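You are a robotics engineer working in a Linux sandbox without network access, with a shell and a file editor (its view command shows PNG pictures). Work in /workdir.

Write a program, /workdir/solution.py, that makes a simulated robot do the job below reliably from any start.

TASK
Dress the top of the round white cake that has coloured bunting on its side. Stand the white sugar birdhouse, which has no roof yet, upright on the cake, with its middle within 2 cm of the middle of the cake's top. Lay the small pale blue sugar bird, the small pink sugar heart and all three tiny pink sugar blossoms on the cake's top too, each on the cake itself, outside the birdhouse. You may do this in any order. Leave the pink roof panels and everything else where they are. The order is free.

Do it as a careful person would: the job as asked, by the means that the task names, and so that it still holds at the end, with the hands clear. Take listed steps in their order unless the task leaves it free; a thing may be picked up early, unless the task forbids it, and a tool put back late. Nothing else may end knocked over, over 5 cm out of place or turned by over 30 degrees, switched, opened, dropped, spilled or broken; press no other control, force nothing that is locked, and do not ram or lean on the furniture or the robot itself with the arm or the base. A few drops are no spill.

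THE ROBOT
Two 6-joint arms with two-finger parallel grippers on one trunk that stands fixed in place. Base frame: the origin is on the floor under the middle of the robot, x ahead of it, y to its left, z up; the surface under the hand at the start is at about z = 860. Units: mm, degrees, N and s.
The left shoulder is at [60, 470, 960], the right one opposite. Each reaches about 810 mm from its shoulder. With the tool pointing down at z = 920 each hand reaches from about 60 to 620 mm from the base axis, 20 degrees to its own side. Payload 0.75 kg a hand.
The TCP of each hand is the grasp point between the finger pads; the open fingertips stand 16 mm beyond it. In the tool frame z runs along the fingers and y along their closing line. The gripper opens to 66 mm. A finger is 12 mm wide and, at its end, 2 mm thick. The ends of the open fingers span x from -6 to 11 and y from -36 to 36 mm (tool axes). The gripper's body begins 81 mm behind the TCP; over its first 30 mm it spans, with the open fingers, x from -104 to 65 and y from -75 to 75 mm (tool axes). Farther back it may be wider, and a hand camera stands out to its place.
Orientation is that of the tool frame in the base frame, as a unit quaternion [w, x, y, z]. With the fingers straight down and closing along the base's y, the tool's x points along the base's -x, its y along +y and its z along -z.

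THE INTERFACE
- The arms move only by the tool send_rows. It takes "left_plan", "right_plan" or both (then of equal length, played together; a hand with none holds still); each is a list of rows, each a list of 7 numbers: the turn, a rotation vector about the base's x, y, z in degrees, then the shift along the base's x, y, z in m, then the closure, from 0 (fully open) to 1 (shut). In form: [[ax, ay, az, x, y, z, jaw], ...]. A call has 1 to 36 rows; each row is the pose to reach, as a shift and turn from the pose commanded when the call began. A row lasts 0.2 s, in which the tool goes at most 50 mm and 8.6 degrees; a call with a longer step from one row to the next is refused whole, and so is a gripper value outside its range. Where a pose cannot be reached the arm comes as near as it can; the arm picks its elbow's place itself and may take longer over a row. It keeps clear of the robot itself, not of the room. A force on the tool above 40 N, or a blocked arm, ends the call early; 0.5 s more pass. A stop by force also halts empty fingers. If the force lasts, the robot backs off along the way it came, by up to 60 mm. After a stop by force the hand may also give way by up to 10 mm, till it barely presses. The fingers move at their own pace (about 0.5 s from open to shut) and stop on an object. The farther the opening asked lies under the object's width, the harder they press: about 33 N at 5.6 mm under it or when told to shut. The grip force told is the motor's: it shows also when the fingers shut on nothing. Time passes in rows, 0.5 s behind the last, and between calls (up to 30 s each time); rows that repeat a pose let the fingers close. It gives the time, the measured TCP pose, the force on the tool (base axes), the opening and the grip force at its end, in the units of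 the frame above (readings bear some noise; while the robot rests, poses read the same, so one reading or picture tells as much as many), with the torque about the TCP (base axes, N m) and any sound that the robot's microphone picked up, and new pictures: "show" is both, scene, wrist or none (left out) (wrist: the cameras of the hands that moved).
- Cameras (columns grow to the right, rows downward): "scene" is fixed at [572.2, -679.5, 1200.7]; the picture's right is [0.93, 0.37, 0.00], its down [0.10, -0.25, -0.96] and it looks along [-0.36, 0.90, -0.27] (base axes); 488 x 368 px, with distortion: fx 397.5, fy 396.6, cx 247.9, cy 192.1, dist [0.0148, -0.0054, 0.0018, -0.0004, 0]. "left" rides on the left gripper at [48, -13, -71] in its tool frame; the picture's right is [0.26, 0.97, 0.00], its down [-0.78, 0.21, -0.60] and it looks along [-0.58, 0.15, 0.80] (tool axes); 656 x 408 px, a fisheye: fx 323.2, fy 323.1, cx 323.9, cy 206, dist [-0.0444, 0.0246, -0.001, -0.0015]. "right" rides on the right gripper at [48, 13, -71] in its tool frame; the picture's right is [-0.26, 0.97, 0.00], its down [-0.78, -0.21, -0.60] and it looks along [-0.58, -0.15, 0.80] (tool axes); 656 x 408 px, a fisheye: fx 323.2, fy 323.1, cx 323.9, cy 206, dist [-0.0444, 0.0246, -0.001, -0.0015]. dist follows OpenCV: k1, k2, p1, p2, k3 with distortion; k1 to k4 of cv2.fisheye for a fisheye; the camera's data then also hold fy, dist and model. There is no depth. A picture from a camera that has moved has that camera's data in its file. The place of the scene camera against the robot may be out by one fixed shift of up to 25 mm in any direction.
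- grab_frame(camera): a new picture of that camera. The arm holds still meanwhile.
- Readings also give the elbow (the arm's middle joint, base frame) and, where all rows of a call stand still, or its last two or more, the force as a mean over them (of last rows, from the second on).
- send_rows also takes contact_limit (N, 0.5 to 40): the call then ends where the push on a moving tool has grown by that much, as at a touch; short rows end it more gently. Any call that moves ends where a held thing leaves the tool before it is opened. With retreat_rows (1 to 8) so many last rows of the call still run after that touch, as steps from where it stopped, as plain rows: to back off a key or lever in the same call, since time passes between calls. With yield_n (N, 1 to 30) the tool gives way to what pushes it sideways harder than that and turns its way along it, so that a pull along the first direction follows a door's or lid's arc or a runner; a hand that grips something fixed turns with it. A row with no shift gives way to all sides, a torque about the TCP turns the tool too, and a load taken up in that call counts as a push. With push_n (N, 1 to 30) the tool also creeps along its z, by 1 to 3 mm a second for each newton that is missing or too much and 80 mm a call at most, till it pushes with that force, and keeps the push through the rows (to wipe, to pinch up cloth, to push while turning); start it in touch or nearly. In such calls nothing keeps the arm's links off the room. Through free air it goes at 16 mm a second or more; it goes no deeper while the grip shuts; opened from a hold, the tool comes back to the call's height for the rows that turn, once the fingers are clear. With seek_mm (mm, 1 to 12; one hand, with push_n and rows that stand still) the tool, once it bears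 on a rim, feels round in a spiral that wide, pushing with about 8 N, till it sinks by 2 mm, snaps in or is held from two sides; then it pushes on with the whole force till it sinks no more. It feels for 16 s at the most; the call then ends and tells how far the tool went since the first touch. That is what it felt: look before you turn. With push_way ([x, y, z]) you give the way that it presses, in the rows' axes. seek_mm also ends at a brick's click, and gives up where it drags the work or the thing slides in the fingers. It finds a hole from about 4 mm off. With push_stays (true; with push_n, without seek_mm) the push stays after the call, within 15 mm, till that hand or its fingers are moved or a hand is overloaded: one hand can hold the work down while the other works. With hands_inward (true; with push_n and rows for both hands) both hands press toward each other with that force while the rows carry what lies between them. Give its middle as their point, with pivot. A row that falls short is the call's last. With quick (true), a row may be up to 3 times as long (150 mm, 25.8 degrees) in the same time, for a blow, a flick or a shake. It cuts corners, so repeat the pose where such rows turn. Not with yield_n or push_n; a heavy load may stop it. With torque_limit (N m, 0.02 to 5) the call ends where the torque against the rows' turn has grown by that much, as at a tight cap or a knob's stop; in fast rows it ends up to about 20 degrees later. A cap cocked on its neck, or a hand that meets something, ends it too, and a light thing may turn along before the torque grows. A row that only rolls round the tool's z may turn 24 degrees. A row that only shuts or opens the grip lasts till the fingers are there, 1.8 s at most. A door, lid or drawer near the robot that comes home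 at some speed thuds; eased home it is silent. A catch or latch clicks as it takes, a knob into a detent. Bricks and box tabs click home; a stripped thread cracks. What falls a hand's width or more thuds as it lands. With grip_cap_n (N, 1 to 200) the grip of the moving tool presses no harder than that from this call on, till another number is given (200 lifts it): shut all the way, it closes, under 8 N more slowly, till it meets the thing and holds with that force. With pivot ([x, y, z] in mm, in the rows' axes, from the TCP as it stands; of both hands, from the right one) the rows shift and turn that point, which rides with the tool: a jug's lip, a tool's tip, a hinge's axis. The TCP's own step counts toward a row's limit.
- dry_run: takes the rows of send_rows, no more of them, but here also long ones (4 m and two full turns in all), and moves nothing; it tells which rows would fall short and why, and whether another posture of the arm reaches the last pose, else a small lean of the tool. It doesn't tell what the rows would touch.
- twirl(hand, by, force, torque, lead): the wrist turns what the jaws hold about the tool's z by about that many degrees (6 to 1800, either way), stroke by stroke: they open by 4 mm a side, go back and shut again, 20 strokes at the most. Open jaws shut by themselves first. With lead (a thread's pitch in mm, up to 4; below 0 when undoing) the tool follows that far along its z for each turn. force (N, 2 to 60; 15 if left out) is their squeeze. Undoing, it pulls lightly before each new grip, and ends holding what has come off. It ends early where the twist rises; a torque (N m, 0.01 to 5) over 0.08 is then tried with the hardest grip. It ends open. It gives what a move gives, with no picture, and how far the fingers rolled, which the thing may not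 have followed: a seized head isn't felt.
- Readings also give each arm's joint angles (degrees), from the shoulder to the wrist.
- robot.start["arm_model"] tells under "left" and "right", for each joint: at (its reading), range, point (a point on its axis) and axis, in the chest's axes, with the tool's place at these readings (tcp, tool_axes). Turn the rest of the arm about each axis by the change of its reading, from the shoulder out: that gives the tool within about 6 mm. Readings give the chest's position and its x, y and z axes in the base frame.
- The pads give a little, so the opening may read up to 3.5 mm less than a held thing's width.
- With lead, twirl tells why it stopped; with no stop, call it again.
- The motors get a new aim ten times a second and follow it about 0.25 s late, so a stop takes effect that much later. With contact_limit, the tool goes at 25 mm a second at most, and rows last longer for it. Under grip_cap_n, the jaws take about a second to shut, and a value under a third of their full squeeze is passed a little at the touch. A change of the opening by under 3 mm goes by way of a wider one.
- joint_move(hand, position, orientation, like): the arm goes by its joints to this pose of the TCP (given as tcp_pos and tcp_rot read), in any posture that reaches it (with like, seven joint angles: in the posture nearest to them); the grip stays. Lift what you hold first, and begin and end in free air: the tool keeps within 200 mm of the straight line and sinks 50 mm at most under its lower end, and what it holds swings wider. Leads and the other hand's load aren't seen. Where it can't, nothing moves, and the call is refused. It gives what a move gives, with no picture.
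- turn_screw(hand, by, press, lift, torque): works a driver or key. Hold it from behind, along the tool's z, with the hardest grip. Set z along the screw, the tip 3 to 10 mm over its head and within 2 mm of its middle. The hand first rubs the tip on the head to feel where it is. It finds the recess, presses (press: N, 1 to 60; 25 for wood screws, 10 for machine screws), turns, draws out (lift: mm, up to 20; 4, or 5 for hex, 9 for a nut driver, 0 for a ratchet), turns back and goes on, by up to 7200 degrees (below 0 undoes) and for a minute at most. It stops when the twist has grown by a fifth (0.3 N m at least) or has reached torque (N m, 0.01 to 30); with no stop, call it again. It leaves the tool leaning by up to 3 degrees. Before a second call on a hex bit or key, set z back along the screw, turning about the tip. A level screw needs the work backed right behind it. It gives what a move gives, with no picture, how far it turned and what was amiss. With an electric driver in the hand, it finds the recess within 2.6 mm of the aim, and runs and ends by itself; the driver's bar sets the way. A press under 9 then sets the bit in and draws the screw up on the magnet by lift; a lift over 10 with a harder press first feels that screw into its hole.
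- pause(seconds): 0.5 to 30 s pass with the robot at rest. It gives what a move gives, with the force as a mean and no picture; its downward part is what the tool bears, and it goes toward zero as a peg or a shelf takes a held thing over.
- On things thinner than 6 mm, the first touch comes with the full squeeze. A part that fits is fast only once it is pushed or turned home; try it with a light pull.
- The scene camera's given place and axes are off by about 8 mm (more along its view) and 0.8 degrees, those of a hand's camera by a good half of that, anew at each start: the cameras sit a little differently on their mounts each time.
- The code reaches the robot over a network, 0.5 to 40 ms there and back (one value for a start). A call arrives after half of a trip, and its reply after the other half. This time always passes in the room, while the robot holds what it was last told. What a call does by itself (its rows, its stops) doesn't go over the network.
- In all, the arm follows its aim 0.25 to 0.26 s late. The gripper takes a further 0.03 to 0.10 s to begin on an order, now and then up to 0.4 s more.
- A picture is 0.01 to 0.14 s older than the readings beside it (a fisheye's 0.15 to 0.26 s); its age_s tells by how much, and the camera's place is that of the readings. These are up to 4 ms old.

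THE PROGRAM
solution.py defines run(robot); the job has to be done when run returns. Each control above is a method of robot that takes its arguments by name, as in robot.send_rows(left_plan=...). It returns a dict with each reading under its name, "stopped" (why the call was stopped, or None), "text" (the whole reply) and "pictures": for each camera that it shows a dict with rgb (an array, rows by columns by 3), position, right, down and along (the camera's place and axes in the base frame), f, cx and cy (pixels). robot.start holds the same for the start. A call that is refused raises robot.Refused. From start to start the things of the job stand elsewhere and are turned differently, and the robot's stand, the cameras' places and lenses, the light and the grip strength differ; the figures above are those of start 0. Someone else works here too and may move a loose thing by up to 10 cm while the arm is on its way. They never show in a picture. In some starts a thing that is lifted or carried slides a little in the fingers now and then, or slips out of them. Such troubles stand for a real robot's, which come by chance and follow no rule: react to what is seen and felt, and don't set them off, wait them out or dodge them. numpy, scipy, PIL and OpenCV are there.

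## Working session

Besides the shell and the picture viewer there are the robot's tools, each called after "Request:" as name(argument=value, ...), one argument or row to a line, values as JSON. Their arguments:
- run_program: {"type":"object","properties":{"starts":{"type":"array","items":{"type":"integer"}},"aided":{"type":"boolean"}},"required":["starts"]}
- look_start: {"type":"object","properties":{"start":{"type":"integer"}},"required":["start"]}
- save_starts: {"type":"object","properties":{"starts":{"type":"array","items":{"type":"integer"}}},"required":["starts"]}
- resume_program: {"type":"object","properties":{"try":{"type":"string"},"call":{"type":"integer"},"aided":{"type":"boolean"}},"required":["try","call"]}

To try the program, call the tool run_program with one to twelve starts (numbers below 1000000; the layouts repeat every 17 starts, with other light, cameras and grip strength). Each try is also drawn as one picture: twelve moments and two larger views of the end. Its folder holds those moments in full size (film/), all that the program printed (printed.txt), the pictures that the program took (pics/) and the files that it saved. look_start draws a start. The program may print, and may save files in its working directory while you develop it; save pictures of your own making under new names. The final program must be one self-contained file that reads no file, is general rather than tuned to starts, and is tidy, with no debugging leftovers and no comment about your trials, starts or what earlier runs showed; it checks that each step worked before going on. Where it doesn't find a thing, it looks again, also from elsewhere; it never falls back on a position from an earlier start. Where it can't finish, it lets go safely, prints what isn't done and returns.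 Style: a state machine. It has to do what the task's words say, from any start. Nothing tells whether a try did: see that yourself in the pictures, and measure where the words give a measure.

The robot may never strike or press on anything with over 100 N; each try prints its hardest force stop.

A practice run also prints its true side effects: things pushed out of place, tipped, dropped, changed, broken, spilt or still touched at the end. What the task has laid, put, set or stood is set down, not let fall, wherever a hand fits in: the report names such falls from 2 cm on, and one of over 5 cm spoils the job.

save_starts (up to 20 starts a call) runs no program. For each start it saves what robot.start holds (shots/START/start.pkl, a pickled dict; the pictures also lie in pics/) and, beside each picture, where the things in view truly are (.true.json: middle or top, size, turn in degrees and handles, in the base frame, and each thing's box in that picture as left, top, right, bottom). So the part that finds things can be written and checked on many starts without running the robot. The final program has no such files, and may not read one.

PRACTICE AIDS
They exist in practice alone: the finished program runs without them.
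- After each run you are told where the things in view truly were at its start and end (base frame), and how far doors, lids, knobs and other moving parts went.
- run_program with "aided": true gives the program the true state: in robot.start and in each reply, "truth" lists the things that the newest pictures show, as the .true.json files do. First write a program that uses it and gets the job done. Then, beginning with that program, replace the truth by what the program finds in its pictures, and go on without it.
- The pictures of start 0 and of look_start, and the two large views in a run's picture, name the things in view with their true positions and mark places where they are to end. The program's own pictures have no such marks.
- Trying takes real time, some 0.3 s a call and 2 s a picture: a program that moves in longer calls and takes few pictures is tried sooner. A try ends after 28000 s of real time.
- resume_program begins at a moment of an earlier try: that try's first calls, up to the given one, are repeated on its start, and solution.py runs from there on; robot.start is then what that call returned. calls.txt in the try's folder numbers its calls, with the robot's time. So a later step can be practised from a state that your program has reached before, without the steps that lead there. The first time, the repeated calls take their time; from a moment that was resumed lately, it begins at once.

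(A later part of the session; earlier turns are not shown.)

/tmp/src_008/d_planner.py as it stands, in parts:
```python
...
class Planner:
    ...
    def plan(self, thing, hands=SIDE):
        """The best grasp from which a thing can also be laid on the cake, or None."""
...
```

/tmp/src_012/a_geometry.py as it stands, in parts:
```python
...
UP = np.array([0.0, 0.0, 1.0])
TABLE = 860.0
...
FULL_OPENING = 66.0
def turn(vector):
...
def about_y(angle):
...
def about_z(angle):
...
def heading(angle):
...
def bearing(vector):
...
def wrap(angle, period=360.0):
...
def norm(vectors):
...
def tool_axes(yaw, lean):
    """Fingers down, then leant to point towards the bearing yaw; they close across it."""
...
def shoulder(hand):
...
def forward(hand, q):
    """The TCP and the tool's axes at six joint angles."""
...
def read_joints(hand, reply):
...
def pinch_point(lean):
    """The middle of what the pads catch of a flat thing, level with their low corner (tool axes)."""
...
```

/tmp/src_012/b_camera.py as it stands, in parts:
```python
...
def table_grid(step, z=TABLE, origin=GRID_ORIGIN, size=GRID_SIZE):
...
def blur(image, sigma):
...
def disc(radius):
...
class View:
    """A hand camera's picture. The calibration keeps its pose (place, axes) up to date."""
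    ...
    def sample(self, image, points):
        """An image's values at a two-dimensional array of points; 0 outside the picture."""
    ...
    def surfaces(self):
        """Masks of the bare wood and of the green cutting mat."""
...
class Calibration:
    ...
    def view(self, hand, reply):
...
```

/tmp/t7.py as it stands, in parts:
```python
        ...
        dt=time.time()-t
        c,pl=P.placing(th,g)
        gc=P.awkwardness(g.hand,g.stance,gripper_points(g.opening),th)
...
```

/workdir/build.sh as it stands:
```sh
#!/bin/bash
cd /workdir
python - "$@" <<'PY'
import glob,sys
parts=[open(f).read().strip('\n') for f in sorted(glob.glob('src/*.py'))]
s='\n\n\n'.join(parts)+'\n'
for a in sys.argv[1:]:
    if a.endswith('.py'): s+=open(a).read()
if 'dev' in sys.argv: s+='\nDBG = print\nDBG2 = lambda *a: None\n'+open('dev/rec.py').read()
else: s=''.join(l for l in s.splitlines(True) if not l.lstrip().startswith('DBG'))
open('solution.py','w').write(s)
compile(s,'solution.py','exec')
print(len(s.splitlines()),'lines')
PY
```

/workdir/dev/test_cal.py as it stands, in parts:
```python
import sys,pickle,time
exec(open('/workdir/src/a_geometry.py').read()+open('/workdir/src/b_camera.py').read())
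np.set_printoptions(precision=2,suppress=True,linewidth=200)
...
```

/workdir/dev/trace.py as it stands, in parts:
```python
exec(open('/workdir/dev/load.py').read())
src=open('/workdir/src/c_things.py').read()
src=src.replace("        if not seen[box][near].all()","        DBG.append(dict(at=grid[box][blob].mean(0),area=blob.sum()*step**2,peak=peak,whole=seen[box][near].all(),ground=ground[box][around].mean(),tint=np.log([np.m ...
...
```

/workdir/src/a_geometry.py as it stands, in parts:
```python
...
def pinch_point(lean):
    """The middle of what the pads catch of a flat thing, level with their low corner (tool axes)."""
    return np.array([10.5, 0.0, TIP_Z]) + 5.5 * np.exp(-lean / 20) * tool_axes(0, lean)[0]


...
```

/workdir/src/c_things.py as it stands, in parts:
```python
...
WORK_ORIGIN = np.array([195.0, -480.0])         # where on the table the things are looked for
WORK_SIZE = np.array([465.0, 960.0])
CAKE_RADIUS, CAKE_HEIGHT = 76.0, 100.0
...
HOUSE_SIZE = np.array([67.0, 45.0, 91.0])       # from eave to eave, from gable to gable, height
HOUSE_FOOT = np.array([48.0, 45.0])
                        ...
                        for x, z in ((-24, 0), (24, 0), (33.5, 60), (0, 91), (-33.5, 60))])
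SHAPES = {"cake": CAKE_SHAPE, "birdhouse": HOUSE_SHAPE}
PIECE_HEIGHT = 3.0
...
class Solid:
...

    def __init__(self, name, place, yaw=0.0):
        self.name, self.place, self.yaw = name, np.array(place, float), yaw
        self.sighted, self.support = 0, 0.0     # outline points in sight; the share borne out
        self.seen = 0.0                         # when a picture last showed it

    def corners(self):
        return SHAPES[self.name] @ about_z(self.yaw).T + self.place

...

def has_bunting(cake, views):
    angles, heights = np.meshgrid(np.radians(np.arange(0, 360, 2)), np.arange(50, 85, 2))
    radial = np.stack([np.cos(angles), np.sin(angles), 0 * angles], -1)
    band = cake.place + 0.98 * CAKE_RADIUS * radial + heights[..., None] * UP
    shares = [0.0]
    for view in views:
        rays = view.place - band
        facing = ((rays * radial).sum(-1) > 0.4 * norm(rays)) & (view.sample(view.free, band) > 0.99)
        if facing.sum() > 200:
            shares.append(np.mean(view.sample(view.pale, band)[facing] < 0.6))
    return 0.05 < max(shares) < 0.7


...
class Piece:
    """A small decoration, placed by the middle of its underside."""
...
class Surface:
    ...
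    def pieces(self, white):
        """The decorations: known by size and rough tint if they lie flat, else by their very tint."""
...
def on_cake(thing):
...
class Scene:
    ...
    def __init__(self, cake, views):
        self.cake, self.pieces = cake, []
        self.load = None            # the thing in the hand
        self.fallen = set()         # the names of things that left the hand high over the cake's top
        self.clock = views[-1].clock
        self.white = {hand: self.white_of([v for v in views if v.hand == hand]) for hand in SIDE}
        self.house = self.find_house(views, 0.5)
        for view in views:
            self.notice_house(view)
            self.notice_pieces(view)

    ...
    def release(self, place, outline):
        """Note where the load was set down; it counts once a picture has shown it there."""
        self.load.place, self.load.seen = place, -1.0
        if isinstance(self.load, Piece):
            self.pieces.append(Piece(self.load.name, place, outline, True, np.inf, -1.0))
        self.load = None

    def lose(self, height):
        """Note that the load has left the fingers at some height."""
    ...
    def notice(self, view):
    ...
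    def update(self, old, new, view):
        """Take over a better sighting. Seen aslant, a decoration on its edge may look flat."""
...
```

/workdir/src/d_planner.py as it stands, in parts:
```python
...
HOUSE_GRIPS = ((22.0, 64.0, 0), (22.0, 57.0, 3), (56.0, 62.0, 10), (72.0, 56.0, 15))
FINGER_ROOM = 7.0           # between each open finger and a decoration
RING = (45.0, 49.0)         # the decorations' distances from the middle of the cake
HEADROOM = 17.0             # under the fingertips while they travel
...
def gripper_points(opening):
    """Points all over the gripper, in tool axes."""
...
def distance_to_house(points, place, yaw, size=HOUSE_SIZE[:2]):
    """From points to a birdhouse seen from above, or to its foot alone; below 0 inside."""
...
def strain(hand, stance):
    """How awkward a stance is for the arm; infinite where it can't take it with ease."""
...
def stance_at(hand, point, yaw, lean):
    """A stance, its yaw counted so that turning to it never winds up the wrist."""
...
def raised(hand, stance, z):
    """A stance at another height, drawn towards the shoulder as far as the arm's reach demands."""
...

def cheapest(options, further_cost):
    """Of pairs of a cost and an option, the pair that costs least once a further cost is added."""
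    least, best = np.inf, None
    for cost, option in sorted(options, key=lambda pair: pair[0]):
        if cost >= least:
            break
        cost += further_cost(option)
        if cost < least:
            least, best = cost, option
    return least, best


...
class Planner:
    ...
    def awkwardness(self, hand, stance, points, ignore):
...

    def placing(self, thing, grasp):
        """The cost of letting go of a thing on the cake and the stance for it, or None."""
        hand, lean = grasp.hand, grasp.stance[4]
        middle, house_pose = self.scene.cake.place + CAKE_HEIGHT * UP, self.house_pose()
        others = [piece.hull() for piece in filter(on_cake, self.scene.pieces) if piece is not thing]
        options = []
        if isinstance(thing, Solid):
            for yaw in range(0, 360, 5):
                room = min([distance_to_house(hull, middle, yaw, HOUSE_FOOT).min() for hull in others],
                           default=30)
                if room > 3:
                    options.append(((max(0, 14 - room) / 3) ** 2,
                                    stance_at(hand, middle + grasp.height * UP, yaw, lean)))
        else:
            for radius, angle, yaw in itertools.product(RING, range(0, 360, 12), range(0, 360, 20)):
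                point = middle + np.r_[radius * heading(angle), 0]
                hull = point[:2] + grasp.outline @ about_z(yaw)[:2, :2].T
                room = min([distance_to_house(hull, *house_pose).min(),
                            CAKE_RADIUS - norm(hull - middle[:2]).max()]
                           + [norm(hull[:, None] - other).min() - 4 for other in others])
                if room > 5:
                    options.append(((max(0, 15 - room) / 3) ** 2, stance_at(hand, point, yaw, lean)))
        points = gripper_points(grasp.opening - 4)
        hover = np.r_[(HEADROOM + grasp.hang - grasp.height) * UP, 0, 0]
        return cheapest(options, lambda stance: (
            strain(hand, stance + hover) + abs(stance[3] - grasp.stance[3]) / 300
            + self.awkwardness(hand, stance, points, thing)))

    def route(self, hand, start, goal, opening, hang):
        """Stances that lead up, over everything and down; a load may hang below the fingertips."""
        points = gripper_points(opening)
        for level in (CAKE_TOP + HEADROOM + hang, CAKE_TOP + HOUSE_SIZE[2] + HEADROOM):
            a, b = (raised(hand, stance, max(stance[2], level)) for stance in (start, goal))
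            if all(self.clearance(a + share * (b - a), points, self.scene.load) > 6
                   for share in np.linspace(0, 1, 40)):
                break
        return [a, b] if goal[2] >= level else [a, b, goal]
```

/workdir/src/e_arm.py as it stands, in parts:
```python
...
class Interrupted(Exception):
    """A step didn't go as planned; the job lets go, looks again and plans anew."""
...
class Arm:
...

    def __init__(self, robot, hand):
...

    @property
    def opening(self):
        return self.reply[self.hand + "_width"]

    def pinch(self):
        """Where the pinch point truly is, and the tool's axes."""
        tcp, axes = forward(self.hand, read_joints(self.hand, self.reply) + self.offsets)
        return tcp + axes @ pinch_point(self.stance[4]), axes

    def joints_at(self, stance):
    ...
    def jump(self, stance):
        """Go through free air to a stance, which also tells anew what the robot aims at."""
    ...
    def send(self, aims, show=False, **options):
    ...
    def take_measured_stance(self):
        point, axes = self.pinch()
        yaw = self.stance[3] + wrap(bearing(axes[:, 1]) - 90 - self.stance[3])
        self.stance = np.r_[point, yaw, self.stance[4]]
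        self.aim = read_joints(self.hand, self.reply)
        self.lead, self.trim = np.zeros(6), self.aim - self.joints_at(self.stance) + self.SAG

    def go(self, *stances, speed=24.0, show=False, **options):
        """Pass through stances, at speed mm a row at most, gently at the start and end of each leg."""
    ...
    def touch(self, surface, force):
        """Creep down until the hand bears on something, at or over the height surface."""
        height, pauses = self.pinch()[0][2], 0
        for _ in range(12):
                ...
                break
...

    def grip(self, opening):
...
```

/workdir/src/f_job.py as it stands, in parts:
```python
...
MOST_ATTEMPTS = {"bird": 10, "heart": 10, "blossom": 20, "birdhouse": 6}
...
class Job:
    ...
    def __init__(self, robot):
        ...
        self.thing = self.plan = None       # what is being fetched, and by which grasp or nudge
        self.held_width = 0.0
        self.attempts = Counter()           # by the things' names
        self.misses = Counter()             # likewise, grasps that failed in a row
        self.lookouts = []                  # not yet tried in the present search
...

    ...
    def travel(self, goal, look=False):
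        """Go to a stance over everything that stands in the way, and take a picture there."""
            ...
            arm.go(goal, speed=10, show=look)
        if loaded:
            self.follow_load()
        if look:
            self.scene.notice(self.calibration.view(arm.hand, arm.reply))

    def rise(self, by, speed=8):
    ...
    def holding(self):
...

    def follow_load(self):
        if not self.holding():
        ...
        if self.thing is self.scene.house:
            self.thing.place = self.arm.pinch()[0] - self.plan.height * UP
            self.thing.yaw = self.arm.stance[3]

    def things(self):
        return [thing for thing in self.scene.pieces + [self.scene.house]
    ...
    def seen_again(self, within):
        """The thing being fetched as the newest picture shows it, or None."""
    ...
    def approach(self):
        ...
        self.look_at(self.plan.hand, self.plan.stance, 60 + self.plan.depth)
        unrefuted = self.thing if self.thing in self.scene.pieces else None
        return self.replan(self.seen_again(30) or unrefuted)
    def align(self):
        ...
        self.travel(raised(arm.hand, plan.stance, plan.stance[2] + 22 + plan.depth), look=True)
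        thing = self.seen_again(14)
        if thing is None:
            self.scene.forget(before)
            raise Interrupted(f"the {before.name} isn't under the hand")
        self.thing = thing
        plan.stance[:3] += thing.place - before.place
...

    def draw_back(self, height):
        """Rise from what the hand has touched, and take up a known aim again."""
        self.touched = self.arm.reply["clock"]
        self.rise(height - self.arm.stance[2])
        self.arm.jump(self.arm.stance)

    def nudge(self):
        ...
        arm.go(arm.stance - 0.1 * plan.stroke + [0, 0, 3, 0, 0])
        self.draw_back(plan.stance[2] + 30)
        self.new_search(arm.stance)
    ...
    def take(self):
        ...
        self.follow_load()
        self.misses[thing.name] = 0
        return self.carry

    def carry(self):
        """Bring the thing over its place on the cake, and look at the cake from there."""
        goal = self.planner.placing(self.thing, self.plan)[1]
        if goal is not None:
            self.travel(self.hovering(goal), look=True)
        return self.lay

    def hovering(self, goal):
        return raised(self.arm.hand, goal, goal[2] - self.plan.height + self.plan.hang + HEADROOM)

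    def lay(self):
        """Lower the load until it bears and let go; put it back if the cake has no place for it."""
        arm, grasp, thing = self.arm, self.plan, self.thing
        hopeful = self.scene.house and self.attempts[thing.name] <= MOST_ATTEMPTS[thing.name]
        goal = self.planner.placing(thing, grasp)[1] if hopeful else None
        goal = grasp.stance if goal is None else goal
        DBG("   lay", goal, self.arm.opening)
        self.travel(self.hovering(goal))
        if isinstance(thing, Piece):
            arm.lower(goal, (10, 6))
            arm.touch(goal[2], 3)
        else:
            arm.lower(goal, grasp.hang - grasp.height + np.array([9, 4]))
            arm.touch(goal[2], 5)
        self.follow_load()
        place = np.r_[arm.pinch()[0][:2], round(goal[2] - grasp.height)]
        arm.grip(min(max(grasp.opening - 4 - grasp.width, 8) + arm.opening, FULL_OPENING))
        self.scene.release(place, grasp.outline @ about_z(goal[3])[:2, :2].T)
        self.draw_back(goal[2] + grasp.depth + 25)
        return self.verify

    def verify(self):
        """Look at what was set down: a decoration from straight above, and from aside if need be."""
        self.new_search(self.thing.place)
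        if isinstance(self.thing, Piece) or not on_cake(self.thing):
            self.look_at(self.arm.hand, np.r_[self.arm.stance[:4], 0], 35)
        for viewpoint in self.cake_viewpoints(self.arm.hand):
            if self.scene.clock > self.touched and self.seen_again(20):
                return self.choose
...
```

```bash
cd /workdir && cp -r src /tmp/src_015 && python - <<'E'
import re
def sub(f,a,b,n=1):
    s=open(f).read(); assert s.count(a)>=1,(f,a); assert n!=1 or s.count(a)==1,(f,a,s.count(a)); open(f,'w').write(s.replace(a,b))
A,C,D,E_,F=['src/'+n for n in ('a_geometry.py','c_things.py','d_planner.py','e_arm.py','f_job.py')]
sub(A,"5.5 * np.exp(-lean / 20)","5.5 * np.exp(-abs(lean) / 20)")
sub(C,'''SHAPES = {"cake"''','''# The edges of the birdhouse that show between the fingers: their ends, the way across them, and
# whether the picture is sure to get darker that way.
HOUSE_EDGES = ([((-31, y, 59), (0, y, 91), (0, way, 0), True)
                for y, way in ((-22.5, -1), (-19.5, 1), (19.5, -1), (22.5, 1))]
               + [((31.5, 21 * y, 59), (0, 21 * y, 91), (0.5, 0.7 * y, 0.5), False) for y in (-1, 1)]
               + [((x, -19, z), (x, 19, z), (1, 0, 0.5 * (not sure)), sure)
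                  for x, z, sure in ((-28.5, 59, True), (31, 59, False), (21, 0, False), (-23, 0, False))])
HOUSE_WALLS = ([(x, y, z) for y in (-21, 21) for x, z in
                ((-24, 58), (-12, 70), (0, 82), (12, 70), (24, 58), (0, 62), (-12, 50), (12, 50))]
               + [(x, y, 55) for x in (-29, 29) for y in (-12, 0, 12)])
SHAPES = {"cake"''')
sub(C,'''    def __init__(self, name, place, yaw=0.0):
        self.name, self.place, self.yaw = name, np.array(place, float), yaw
''','''    def __init__(self, name, place, yaw=0.0):
        self.name, self.place, self.yaw = name, np.array(place, float), yaw
        self.pitch = 0.0                        # only in the hand is it ever aslant
''')
sub(C,"return SHAPES[self.name] @ about_z(self.yaw).T + self.place","return SHAPES[self.name] @ (about_z(self.yaw) @ about_y(self.pitch)).T + self.place")
sub(C,'''def has_bunting(''','''def find_held_house(view, pinch, yaw):
    """The foot and the pitch of the birdhouse between the fingers, by a random search; or None."""
    starts, ends, ways, sure = (np.repeat(part, 10, 0) for part in zip(*HOUSE_EDGES))
    on_edges = starts + np.tile(np.linspace(0.06, 0.94, 10), len(HOUSE_EDGES))[:, None] * (ends - starts)
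    probes = np.float32(np.vstack([on_edges - 1.6 * ways, on_edges + 1.6 * ways, HOUSE_WALLS]) - 60 * UP)
    image = cv2.merge([np.log(blur(np.float32(view.rgb.min(-1)), 1.5) + 20), view.pale])

    def scores(poses):      # each: the shift of the point between the eaves, then a turn about it
        axes, middles = about_z(yaw) @ turn(poses[:, 3:]), pinch + poses[:, :3] @ about_z(yaw).T
        points = probes @ np.float32(axes).transpose(0, 2, 1) + np.float32(middles)[:, None]
        light, dark, walls = np.split(view.sample(image, points), [len(sure), 2 * len(sure)], 1)
        steps = (light - dark)[..., 0] * (np.minimum(light, dark)[..., 0] > 2)
        return (np.clip(np.where(sure, steps, abs(steps)) / 0.2, -0.5, 1).mean(1)
                - 2 * ((walls[..., 0] > 2) & (walls[..., 1] < 0.55)).mean(1)
                - poses ** 2 @ [0, 0.004, 0, 0.002, 0, 0.002])

    random = np.random.default_rng(0)
    poses = random.uniform([-35, 0, -30, 0, -50, 0], [35, 0, 48, 0, 50, 0], (25000, 6))
    for spread in (2.5, 2, 1.5, 1, 0.7, 0):
        best = poses[np.argsort(-scores(poses))[:100]]
        poses = np.vstack([best, np.repeat(best, 30, 0)
                           + spread * random.normal(0, [1, 0.4, 1, 1, 2, 1], (3000, 6))])
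    pose = best[:30].mean(0)
    DBG("   held", pose, scores(best[:1]))
    foot = pinch + about_z(yaw) @ (pose[:3] - turn(pose[3:]) @ (60 * UP))
    return (foot, pose[4]) if scores(best[:1])[0] > 0.58 else None


def bare_spots(views):
    """Places on the table around which the pictures show nothing but wood."""
    grid = table_grid(10, TABLE, WORK_ORIGIN, WORK_SIZE)
    wood = np.max([view.sample(view.surfaces()[0] * view.free, grid) for view in views], 0)
    return grid[::3, ::3][cv2.erode(wood, disc(6), borderValue=0)[::3, ::3] > 0.5]


def has_bunting(''')
sub(C,'''        self.clock = views[-1].clock
''','''        self.clock = views[-1].clock
        self.bare_spots = bare_spots(views)
''')
sub(C,'''            self.pieces.append(Piece(self.load.name, place, outline, True, np.inf, -1.0))
''','''            self.pieces.append(Piece(self.load.name, place, outline, True, np.inf, -1.0))
        else:
            self.load.pitch = 0.0
''')
# planner
sub(D,'''def cheapest(''','''def withdrawn(hand, stance, z):
    """A higher stance nearer to the shoulder, reached without a sideways move of the fingers."""
    way = heading(stance[3])
    outward = way * (way @ heading(bearing(stance[:2] - shoulder(hand)[:2])))
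    return np.r_[stance[:2] - 0.6 * (z - stance[2]) * outward, z, stance[3:]]


def cheapest(''')
sub(D,'''    @property
    def depth(self):''','''    def __post_init__(self):
        self.upright = self.stance[4]       # the lean at which the thing is upright
        self.foot = pinch_point(self.upright) - self.height * tool_axes(0, self.upright)[2]

    def holding_at(self, spot, yaw, tilt=0):
        """The stance that holds the thing with its foot, which is kept in tool axes, at a spot."""
        lean = self.upright + tilt
        return stance_at(self.hand, spot - tool_axes(yaw, lean) @ (self.foot - pinch_point(lean)),
                         yaw, lean)

    @property
    def depth(self):''')
s=open(D).read()
a=s.index("    def placing(self");b=s.index("    def route(self")
s=s[:a]+'''    def placing(self, thing, grasp):
        """The cost of letting go of a thing on the cake; the spot and the stance for it, or None."""
        middle, house_pose = self.scene.cake.place + CAKE_HEIGHT * UP, self.house_pose()
        others = [piece.hull() for piece in filter(on_cake, self.scene.pieces) if piece is not thing]
        options = []
        if isinstance(thing, Solid):
            for yaw in range(0, 360, 5):
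                room = min([distance_to_house(hull, middle, yaw, HOUSE_FOOT).min() for hull in others],
                           default=30)
                tilts = TILTS if thing is self.scene.load else TILTS[:1]
                options += [((max(0, 14 - room) / 3) ** 2, middle, yaw, tilt)
                            for tilt in tilts if room > 3]
        else:
            for radius, angle, yaw in itertools.product(RING, range(0, 360, 12), range(0, 360, 20)):
                spot = middle + np.r_[radius * heading(angle), 0]
                hull = spot[:2] + grasp.outline @ about_z(yaw)[:2, :2].T
                room = min([distance_to_house(hull, *house_pose).min(),
                            CAKE_RADIUS - norm(hull - middle[:2]).max()]
                           + [norm(hull[:, None] - other).min() - 4 for other in others])
                if room > 5:
                    options.append(((max(0, 15 - room) / 3) ** 2, spot, yaw, 0))
        return self.letting_go(thing, grasp, options)

    def putting_back(self, thing, grasp, near):
        """A spot on the table for a thing, and the stance for it: by choice where it was taken."""
        origin, yaw = grasp.stance[:3] - grasp.height * UP, grasp.stance[3]
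        options = []
        if isinstance(thing, Solid):
            spots = [spot for spot in self.scene.bare_spots if all(
                norm(spot - piece.place) > 70 for piece in self.scene.pieces)
                and norm(spot - self.scene.cake.place) > CAKE_RADIUS + 70]
            options = [(norm(spot - near)/ 30, spot, yaw, tilt)
                       for spot in [origin] + spots for tilt in TILTS]
        return self.letting_go(thing, grasp, options)[1] or (origin, grasp.stance)

    def letting_go(self, thing, grasp, options):
        """The best of some options, each a cost, a spot, a yaw and a tilt of the thing."""
        hand, points = grasp.hand, gripper_points(grasp.opening - 4)

        def effort(spot, stance):
            clear = (withdrawn(hand, stance, spot[2] + HOUSE_SIZE[2] + HEADROOM)
                     if isinstance(thing, Solid) else stance + np.r_[HEADROOM * UP, 0, 0])
            return (strain(hand, clear) + abs(stance[3] - grasp.stance[3]) / 300
                    + self.awkwardness(hand, stance, points, thing))

        return cheapest([(cost + (tilt / 4) ** 2, (spot, grasp.holding_at(spot, yaw, tilt)))
                         for cost, spot, yaw, tilt in options], lambda option: effort(*option))

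'''+s[b:]
s=s.replace("norm(spot - near)/ 30","norm(spot - near) / 30")
s=s.replace("FINGER_ROOM = 7.0 ","TILTS = (0, 5, -5, 10, -10, 15, -15)     # at which the birdhouse still settles on its foot\nFINGER_ROOM = 7.0 ")
open(D,'w').write(s)
sub(E_,'''    def pinch(self):
        """Where the pinch point truly is, and the tool's axes."""
        tcp, axes = forward(self.hand, read_joints(self.hand, self.reply) + self.offsets)
        return tcp + axes @ pinch_point(self.stance[4]), axes
''','''    def pose(self):
        """Where the TCP truly is, and the tool's axes."""
        return forward(self.hand, read_joints(self.hand, self.reply) + self.offsets)

    def measured(self):
        """The stance that the hand truly has."""
        tcp, axes = self.pose()
        yaw = self.stance[3] + wrap(bearing(axes[:, 1]) - 90 - self.stance[3])
        lean = np.degrees(np.arctan2(axes[:2, 2] @ heading(yaw), -axes[2, 2]))
        return np.r_[tcp + axes @ pinch_point(self.stance[4]), yaw, lean]
''')
sub(E_,'''        point, axes = self.pinch()
        yaw = self.stance[3] + wrap(bearing(axes[:, 1]) - 90 - self.stance[3])
        self.stance = np.r_[point, yaw, self.stance[4]]
''','''        self.stance = np.r_[self.measured()[:4], self.stance[4]]
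''')
for f in (E_,F):
    s=open(f).read()
    s=s.replace("pinch()[0][2]","measured()[2]").replace("pinch()[0][:2]","measured()[:2]").replace("pinch()[0]","measured()[:3]")
    open(f,'w').write(s)
# job
sub(F,'''        self.held_width = 0.0
''','''        self.held_width = 0.0
        self.hopeful = True                 # whether the load is still bound for the cake
''')
sub(F,'''        if loaded:
            self.follow_load()
        if look:
            self.scene.notice(self.calibration.view(arm.hand, arm.reply))
''','''        view = self.calibration.view(arm.hand, arm.reply) if look else None
        if loaded:
            self.follow_load(view)
        if look:
            self.scene.notice(view)
''')
s=open(F).read()
a=s.index("    def follow_load(self)");b=s.index("    def things(self)")
s=s[:a]+'''    def follow_load(self, view=None):
        """Check that the load is still held; a picture tells how the birdhouse has slid."""
        if not self.holding():
            raise Interrupted(f"the {self.thing.name} has left the fingers")
        grasp, house, (tcp, axes), stance = self.plan, self.scene.house, self.arm.pose(), self.arm.measured()
        if self.thing is house:
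            found = view and find_held_house(view, stance[:3], stance[3])
            if found:
                grasp.foot, grasp.upright = (found[0] - tcp) @ axes, stance[4] + found[1]
            house.place = tcp + axes @ grasp.foot
            house.yaw, house.pitch = stance[3], grasp.upright - stance[4]
            DBG("   house in hand", house.place - stance[:3], house.place, round(house.pitch), grasp.upright)

    def destination(self):
        """The spot for the load and the stance there: on the table once the cake is given up."""
        self.hopeful &= (self.scene.house is not None
                         and self.attempts[self.thing.name] <= MOST_ATTEMPTS[self.thing.name])
        placing = self.hopeful and self.planner.placing(self.thing, self.plan)[1]
        self.hopeful = bool(placing)
        return placing or self.planner.putting_back(self.thing, self.plan, self.arm.stance[:3])

'''+s[b:]
a=s.index("    def carry(self)");b=s.index("    def verify(self)")
s=s[:a]+'''    def carry(self):
        """Bring the load over its spot, high enough for any slide, and look from there."""
        spot, goal = self.destination()
        self.travel(raised(self.arm.hand, goal, spot[2] + self.plan.hang + HEADROOM), look=True)
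        return self.lower

    def lower(self):
        """Sink until the load bears; try again if the birdhouse then isn't fairly on its spot."""
        arm, thing, (self.spot, goal) = self.arm, self.thing, self.destination()
        DBG("   lay", self.spot, goal, self.arm.opening)
        if abs(self.spot[2] + self.plan.hang + HEADROOM - arm.stance[2]) > 50:
            return self.carry
        if isinstance(thing, Piece):
            self.travel(raised(arm.hand, goal, goal[2] + HEADROOM))
            arm.lower(goal, (10, 6))
            arm.touch(goal[2], 3)
            self.follow_load()
            return self.let_go
        arm.go(withdrawn(arm.hand, goal, goal[2] + 30), speed=10)
        arm.lower(goal, (17, 12))
        arm.touch(goal[2], 5)
        arm.send([arm.aim] * 2, show=True)
        self.follow_load(self.calibration.view(arm.hand, arm.reply))
        astray = norm(thing.place - self.spot) > 12 or abs(thing.pitch) > 20
        if astray and self.attempts[thing.name] < MOST_ATTEMPTS[thing.name] + 3:
            raise Interrupted("the birdhouse has slid in the fingers")
        return self.let_go

    def let_go(self):
        arm, grasp, thing, stance = self.arm, self.plan, self.thing, self.arm.measured()
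        place = np.r_[stance[:2] if isinstance(thing, Piece) else thing.place[:2], self.spot[2]]
        arm.grip(min(max(grasp.opening - 4 - grasp.width, 8) + arm.opening, FULL_OPENING))
        self.scene.release(place, grasp.outline @ about_z(stance[3])[:2, :2].T)
        self.draw_back(raised(arm.hand, arm.stance, place[2] + 25) if isinstance(thing, Piece)
                       else withdrawn(arm.hand, arm.stance, place[2] + HOUSE_SIZE[2] + HEADROOM))
        return self.verify

'''+s[b:]
open(F,'w').write(s)
sub(F,'''    def draw_back(self, height):
        """Rise from what the hand has touched, and take up a known aim again."""
        self.touched = self.arm.reply["clock"]
        self.rise(height - self.arm.stance[2])
        self.arm.jump(self.arm.stance)
''','''    def draw_back(self, stance):
        """Leave what the hand has touched for a stance over it, and take up a known aim again."""
        self.touched = self.arm.reply["clock"]
        self.arm.go(stance, speed=8)
        self.arm.jump(stance)
''')
sub(F,"self.draw_back(plan.stance[2] + 30)","self.draw_back(raised(arm.hand, arm.stance, plan.stance[2] + 30))")
sub(F,'''        self.misses[thing.name] = 0
        return self.carry''','''        self.misses[thing.name], self.hopeful = 0, True
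        return self.carry''')
sub(F,'''        self.hopeful = True                 # whether the load is still bound for the cake
''','''        self.hopeful = True                 # whether the load is still bound for the cake
        self.spot = None                    # where it is being set down
''')
sub(F,"unrefuted = self.thing if self.thing in self.scene.pieces else None","unrefuted = self.thing if self.thing in self.things() else None")
sub(F,'''        thing = self.seen_again(14)
        if thing is None:
''','''        thing = self.seen_again(14)
        if thing is None and before is self.scene.house and on_cake(before):
            thing = before      # white on white, it doesn't show from above
        if thing is None:
''')
E
./build.sh dev && sed -i 's/c,pl=P.placing(th,g)/c,(sp,pl)=P.placing(th,g)/' /tmp/t7.py && python /tmp/t7.py 012_start{2,3,18,7} 009_start9
cat > /tmp/h11.py <<'E'
exec(open('/workdir/dev/load.py').read())
DBG=lambda *a:S.append(a[-1][0])
E=[]
for run,j,vd,tcp,A in pickle.load(open('/tmp/held.pkl','rb')):
    v=View.__new__(View);v.__dict__.update(vd);S=[]
    lean=np.degrees(np.arccos(-A[2,2]));yaw=bearing(A[:,1])-90
    p=tcp+A@pinch_point(lean);t=time.time()
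    r=find_held_house(v,p,yaw)
    print(run,j,r and (((r[0]-p)@about_z(yaw)).round(1),round(r[1])),'%.2f t %.1f'%(S[0],time.time()-t))
E
python /tmp/h11.py
```

```text
1674 lines
012_start2 cake [346.   1.] house [484. -69.] 0.88
   birdhouse right [484. -69. 916.  -0.  15.] w 45.0 awk 1.0 gap 16 -> [  0.  -0. 156.  60.  15.] cost 1.0 gap 60 q2 52 t 0.1
012_start3 cake [346.  49.] house [380. -84.] 0.91
   blossom  right [ 392. -231.  860.   60.   38.] w 10.7 awk 0.5 gap 60 -> [ 24.  42. 100.  80.  38.] cost 2.9 gap 16 q2 59 t 3.2
   birdhouse right [380. -84. 882. 180.  31.] w 45.0 awk 8.2 gap 5 -> [  0.   0. 122.  70.  31.] cost 0.4 gap 18 q2 67 t 0.1
012_start18 cake [347.  50.] house [ 395. -236.] 0.91
   birdhouse right [ 395. -236.  882.    0.   21.] w 45.0 awk 0.2 gap 60 -> [  0.   0. 122.  60.  21.] cost 1.1 gap 18 q2 50 t 0.3
012_start7 cake [339.  -3.] house [ 455. -155.] 0.81
   NONE blossom [ 433.2  -109.51  860.  ] None t 4.6
   birdhouse right [ 455. -155.  882.   -1.    8.] w 45.0 awk 0.1 gap 24 -> [  0.  -0. 122.  60.   8.] cost 1.5 gap 17 q2 50 t 0.2
   blossom  right [ 433. -110.  860.   90.   26.] w 11.9 awk 0.3 gap 34 -> [-24. -42. 100.  60.  26.] cost 6.4 gap 6 q2 94 t 3.7
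009_start9 cake [391.  -0.] house [550. -99.] 0.89
   birdhouse right [550. -99. 882.  -1.  26.] w 45.0 awk 0.4 gap 12 -> [  0.  -0. 122.  50.  26.] cost 0.5 gap 18 q2 67 t 0.1
009_start1 35 (array([  2. ,  -0.4, -67.7]), -1) 0.77 t 1.7
009_start10 14 None 0.41 t 1.3
009_start10 68 (array([ -0.8,   1.5, -67.1]), -1) 0.84 t 1.5
009_start11 32 (array([ -2.2,   0.5, -65.3]), 0) 0.75 t 1.4
009_start12 38 (array([  1.1,   0.5, -64.3]), -1) 0.75 t 1.2
009_start13 31 (array([ -0.3,   0.7, -69. ]), -1) 0.83 t 1.8
009_start15 44 (array([  0.2,   0.7, -64.4]), 0) 0.75 t 1.7
009_start16 32 (array([ -1.6,  -0.4, -64. ]), 0) 0.73 t 1.5
009_start3 35 (array([  1.5,   0.8, -73.6]), -1) 0.79 t 1.7
009_start4 35 (array([  0.2,  -0.1, -66.1]), 0) 0.82 t 1.7
009_start7 31 (array([ -2.6,   1.3, -68.1]), -1) 0.79 t 1.3
009_start8 35 (array([ -1.2,   0.8, -66.9]), 0) 0.80 t 1.6
009_start9 32 (array([  0.4,  -0.8, -67.3]), 5) 0.75 t 1.9
012_start10 54 (array([ -0. ,  -0.4, -21.9]), -1) 0.80 t 1.7
012_start13 28 (array([ -1.8,  -0.3, -17.2]), 4) 0.78 t 1.5
012_start14 49 (array([ -1.6,   0.1, -17.2]), 5) 0.76 t 1.5
012_start15 35 (array([ -0. ,  -2. , -20.4]), -2) 0.74 t 1.9
012_start17 32 (array([  2.6,  -0.8, -21.8]), -2) 0.73 t 1.5
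012_start18 32 (array([  9.2,  -0.1, -57.5]), -16) 0.87 t 1.4
012_start2 35 (array([ -3. ,   1.6, -59.6]), 0) 0.82 t 1.7
012_start23 36 (array([  0.3,  -0.6, -17.4]), -1) 0.71 t 1.5
012_start25 42 (array([  0.2,   0.5, -22. ]), 0) 0.79 t 1.6
012_start3 32 None 0.57 t 1.7
012_start5 61 (array([  0.7,   0.3, -19.4]), 0) 0.77 t 1.7
012_start7 34 (array([  3.3,  -0.7, -43.3]), -4) 0.75 t 1.4
015_start10 38 (array([  2.1,   0.2, -19.4]), -2) 0.62 t 1.6
015_start14 41 (array([  1.5,   1.6, -25.8]), -3) 0.73 t 1.7
015_start18 32 (array([ 18.3,  -1.6, -42.2]), -25) 0.73 t 1.4
```

```bash
cd /workdir && python - <<'E'
def sub(f,a,b,n=1):
    s=open(f).read(); assert s.count(a)==1,(f,a,s.count(a)); open(f,'w').write(s.replace(a,b))
A,C,D,E_,F=['src/'+n for n in ('a_geometry.py','c_things.py','d_planner.py','e_arm.py','f_job.py')]
sub(C,"> 0.58 else None","> 0.5 else None")
sub(F,'''        spot, goal = self.destination()
        self.travel(raised(self.arm.hand, goal, spot[2] + self.plan.hang + HEADROOM), look=True)
''','''        self.travel(self.hovering(*self.destination()), look=True)
''')
sub(F,'''        if abs(self.spot[2] + self.plan.hang + HEADROOM - arm.stance[2]) > 50:
''','''        if norm(self.hovering(self.spot, goal)[:3] - arm.stance[:3]) > (110 if self.hopeful else 50):
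''')
sub(F,'''    def things(self):''','''    def hovering(self, spot, stance):
        return raised(self.arm.hand, stance, spot[2] + self.plan.hang + HEADROOM)

    def things(self):''')
sub(F,'''        """Check that the load is still held; a picture tells how the birdhouse has slid."""
        if not self.holding():
            raise Interrupted(f"the {self.thing.name} has left the fingers")
        grasp, house, (tcp, axes), stance = self.plan, self.scene.house, self.arm.pose(), self.arm.measured()
        if self.thing is house:
''','''        """Check that the load is still held; a picture tells how the birdhouse has slid."""
        if not self.holding():
            raise Interrupted(f"the {self.thing.name} has left the fingers")
        grasp, house = self.plan, self.scene.house
        if self.thing is house:
            (tcp, axes), stance = self.arm.pose(), self.arm.measured()
''')
E
./build.sh dev; python /tmp/h11.py | grep -E '012_start3'
```

```text
1677 lines
012_start3 32 (array([ -0.9,  -1.3, -17.8]), -1) 0.57 t 1.7
```

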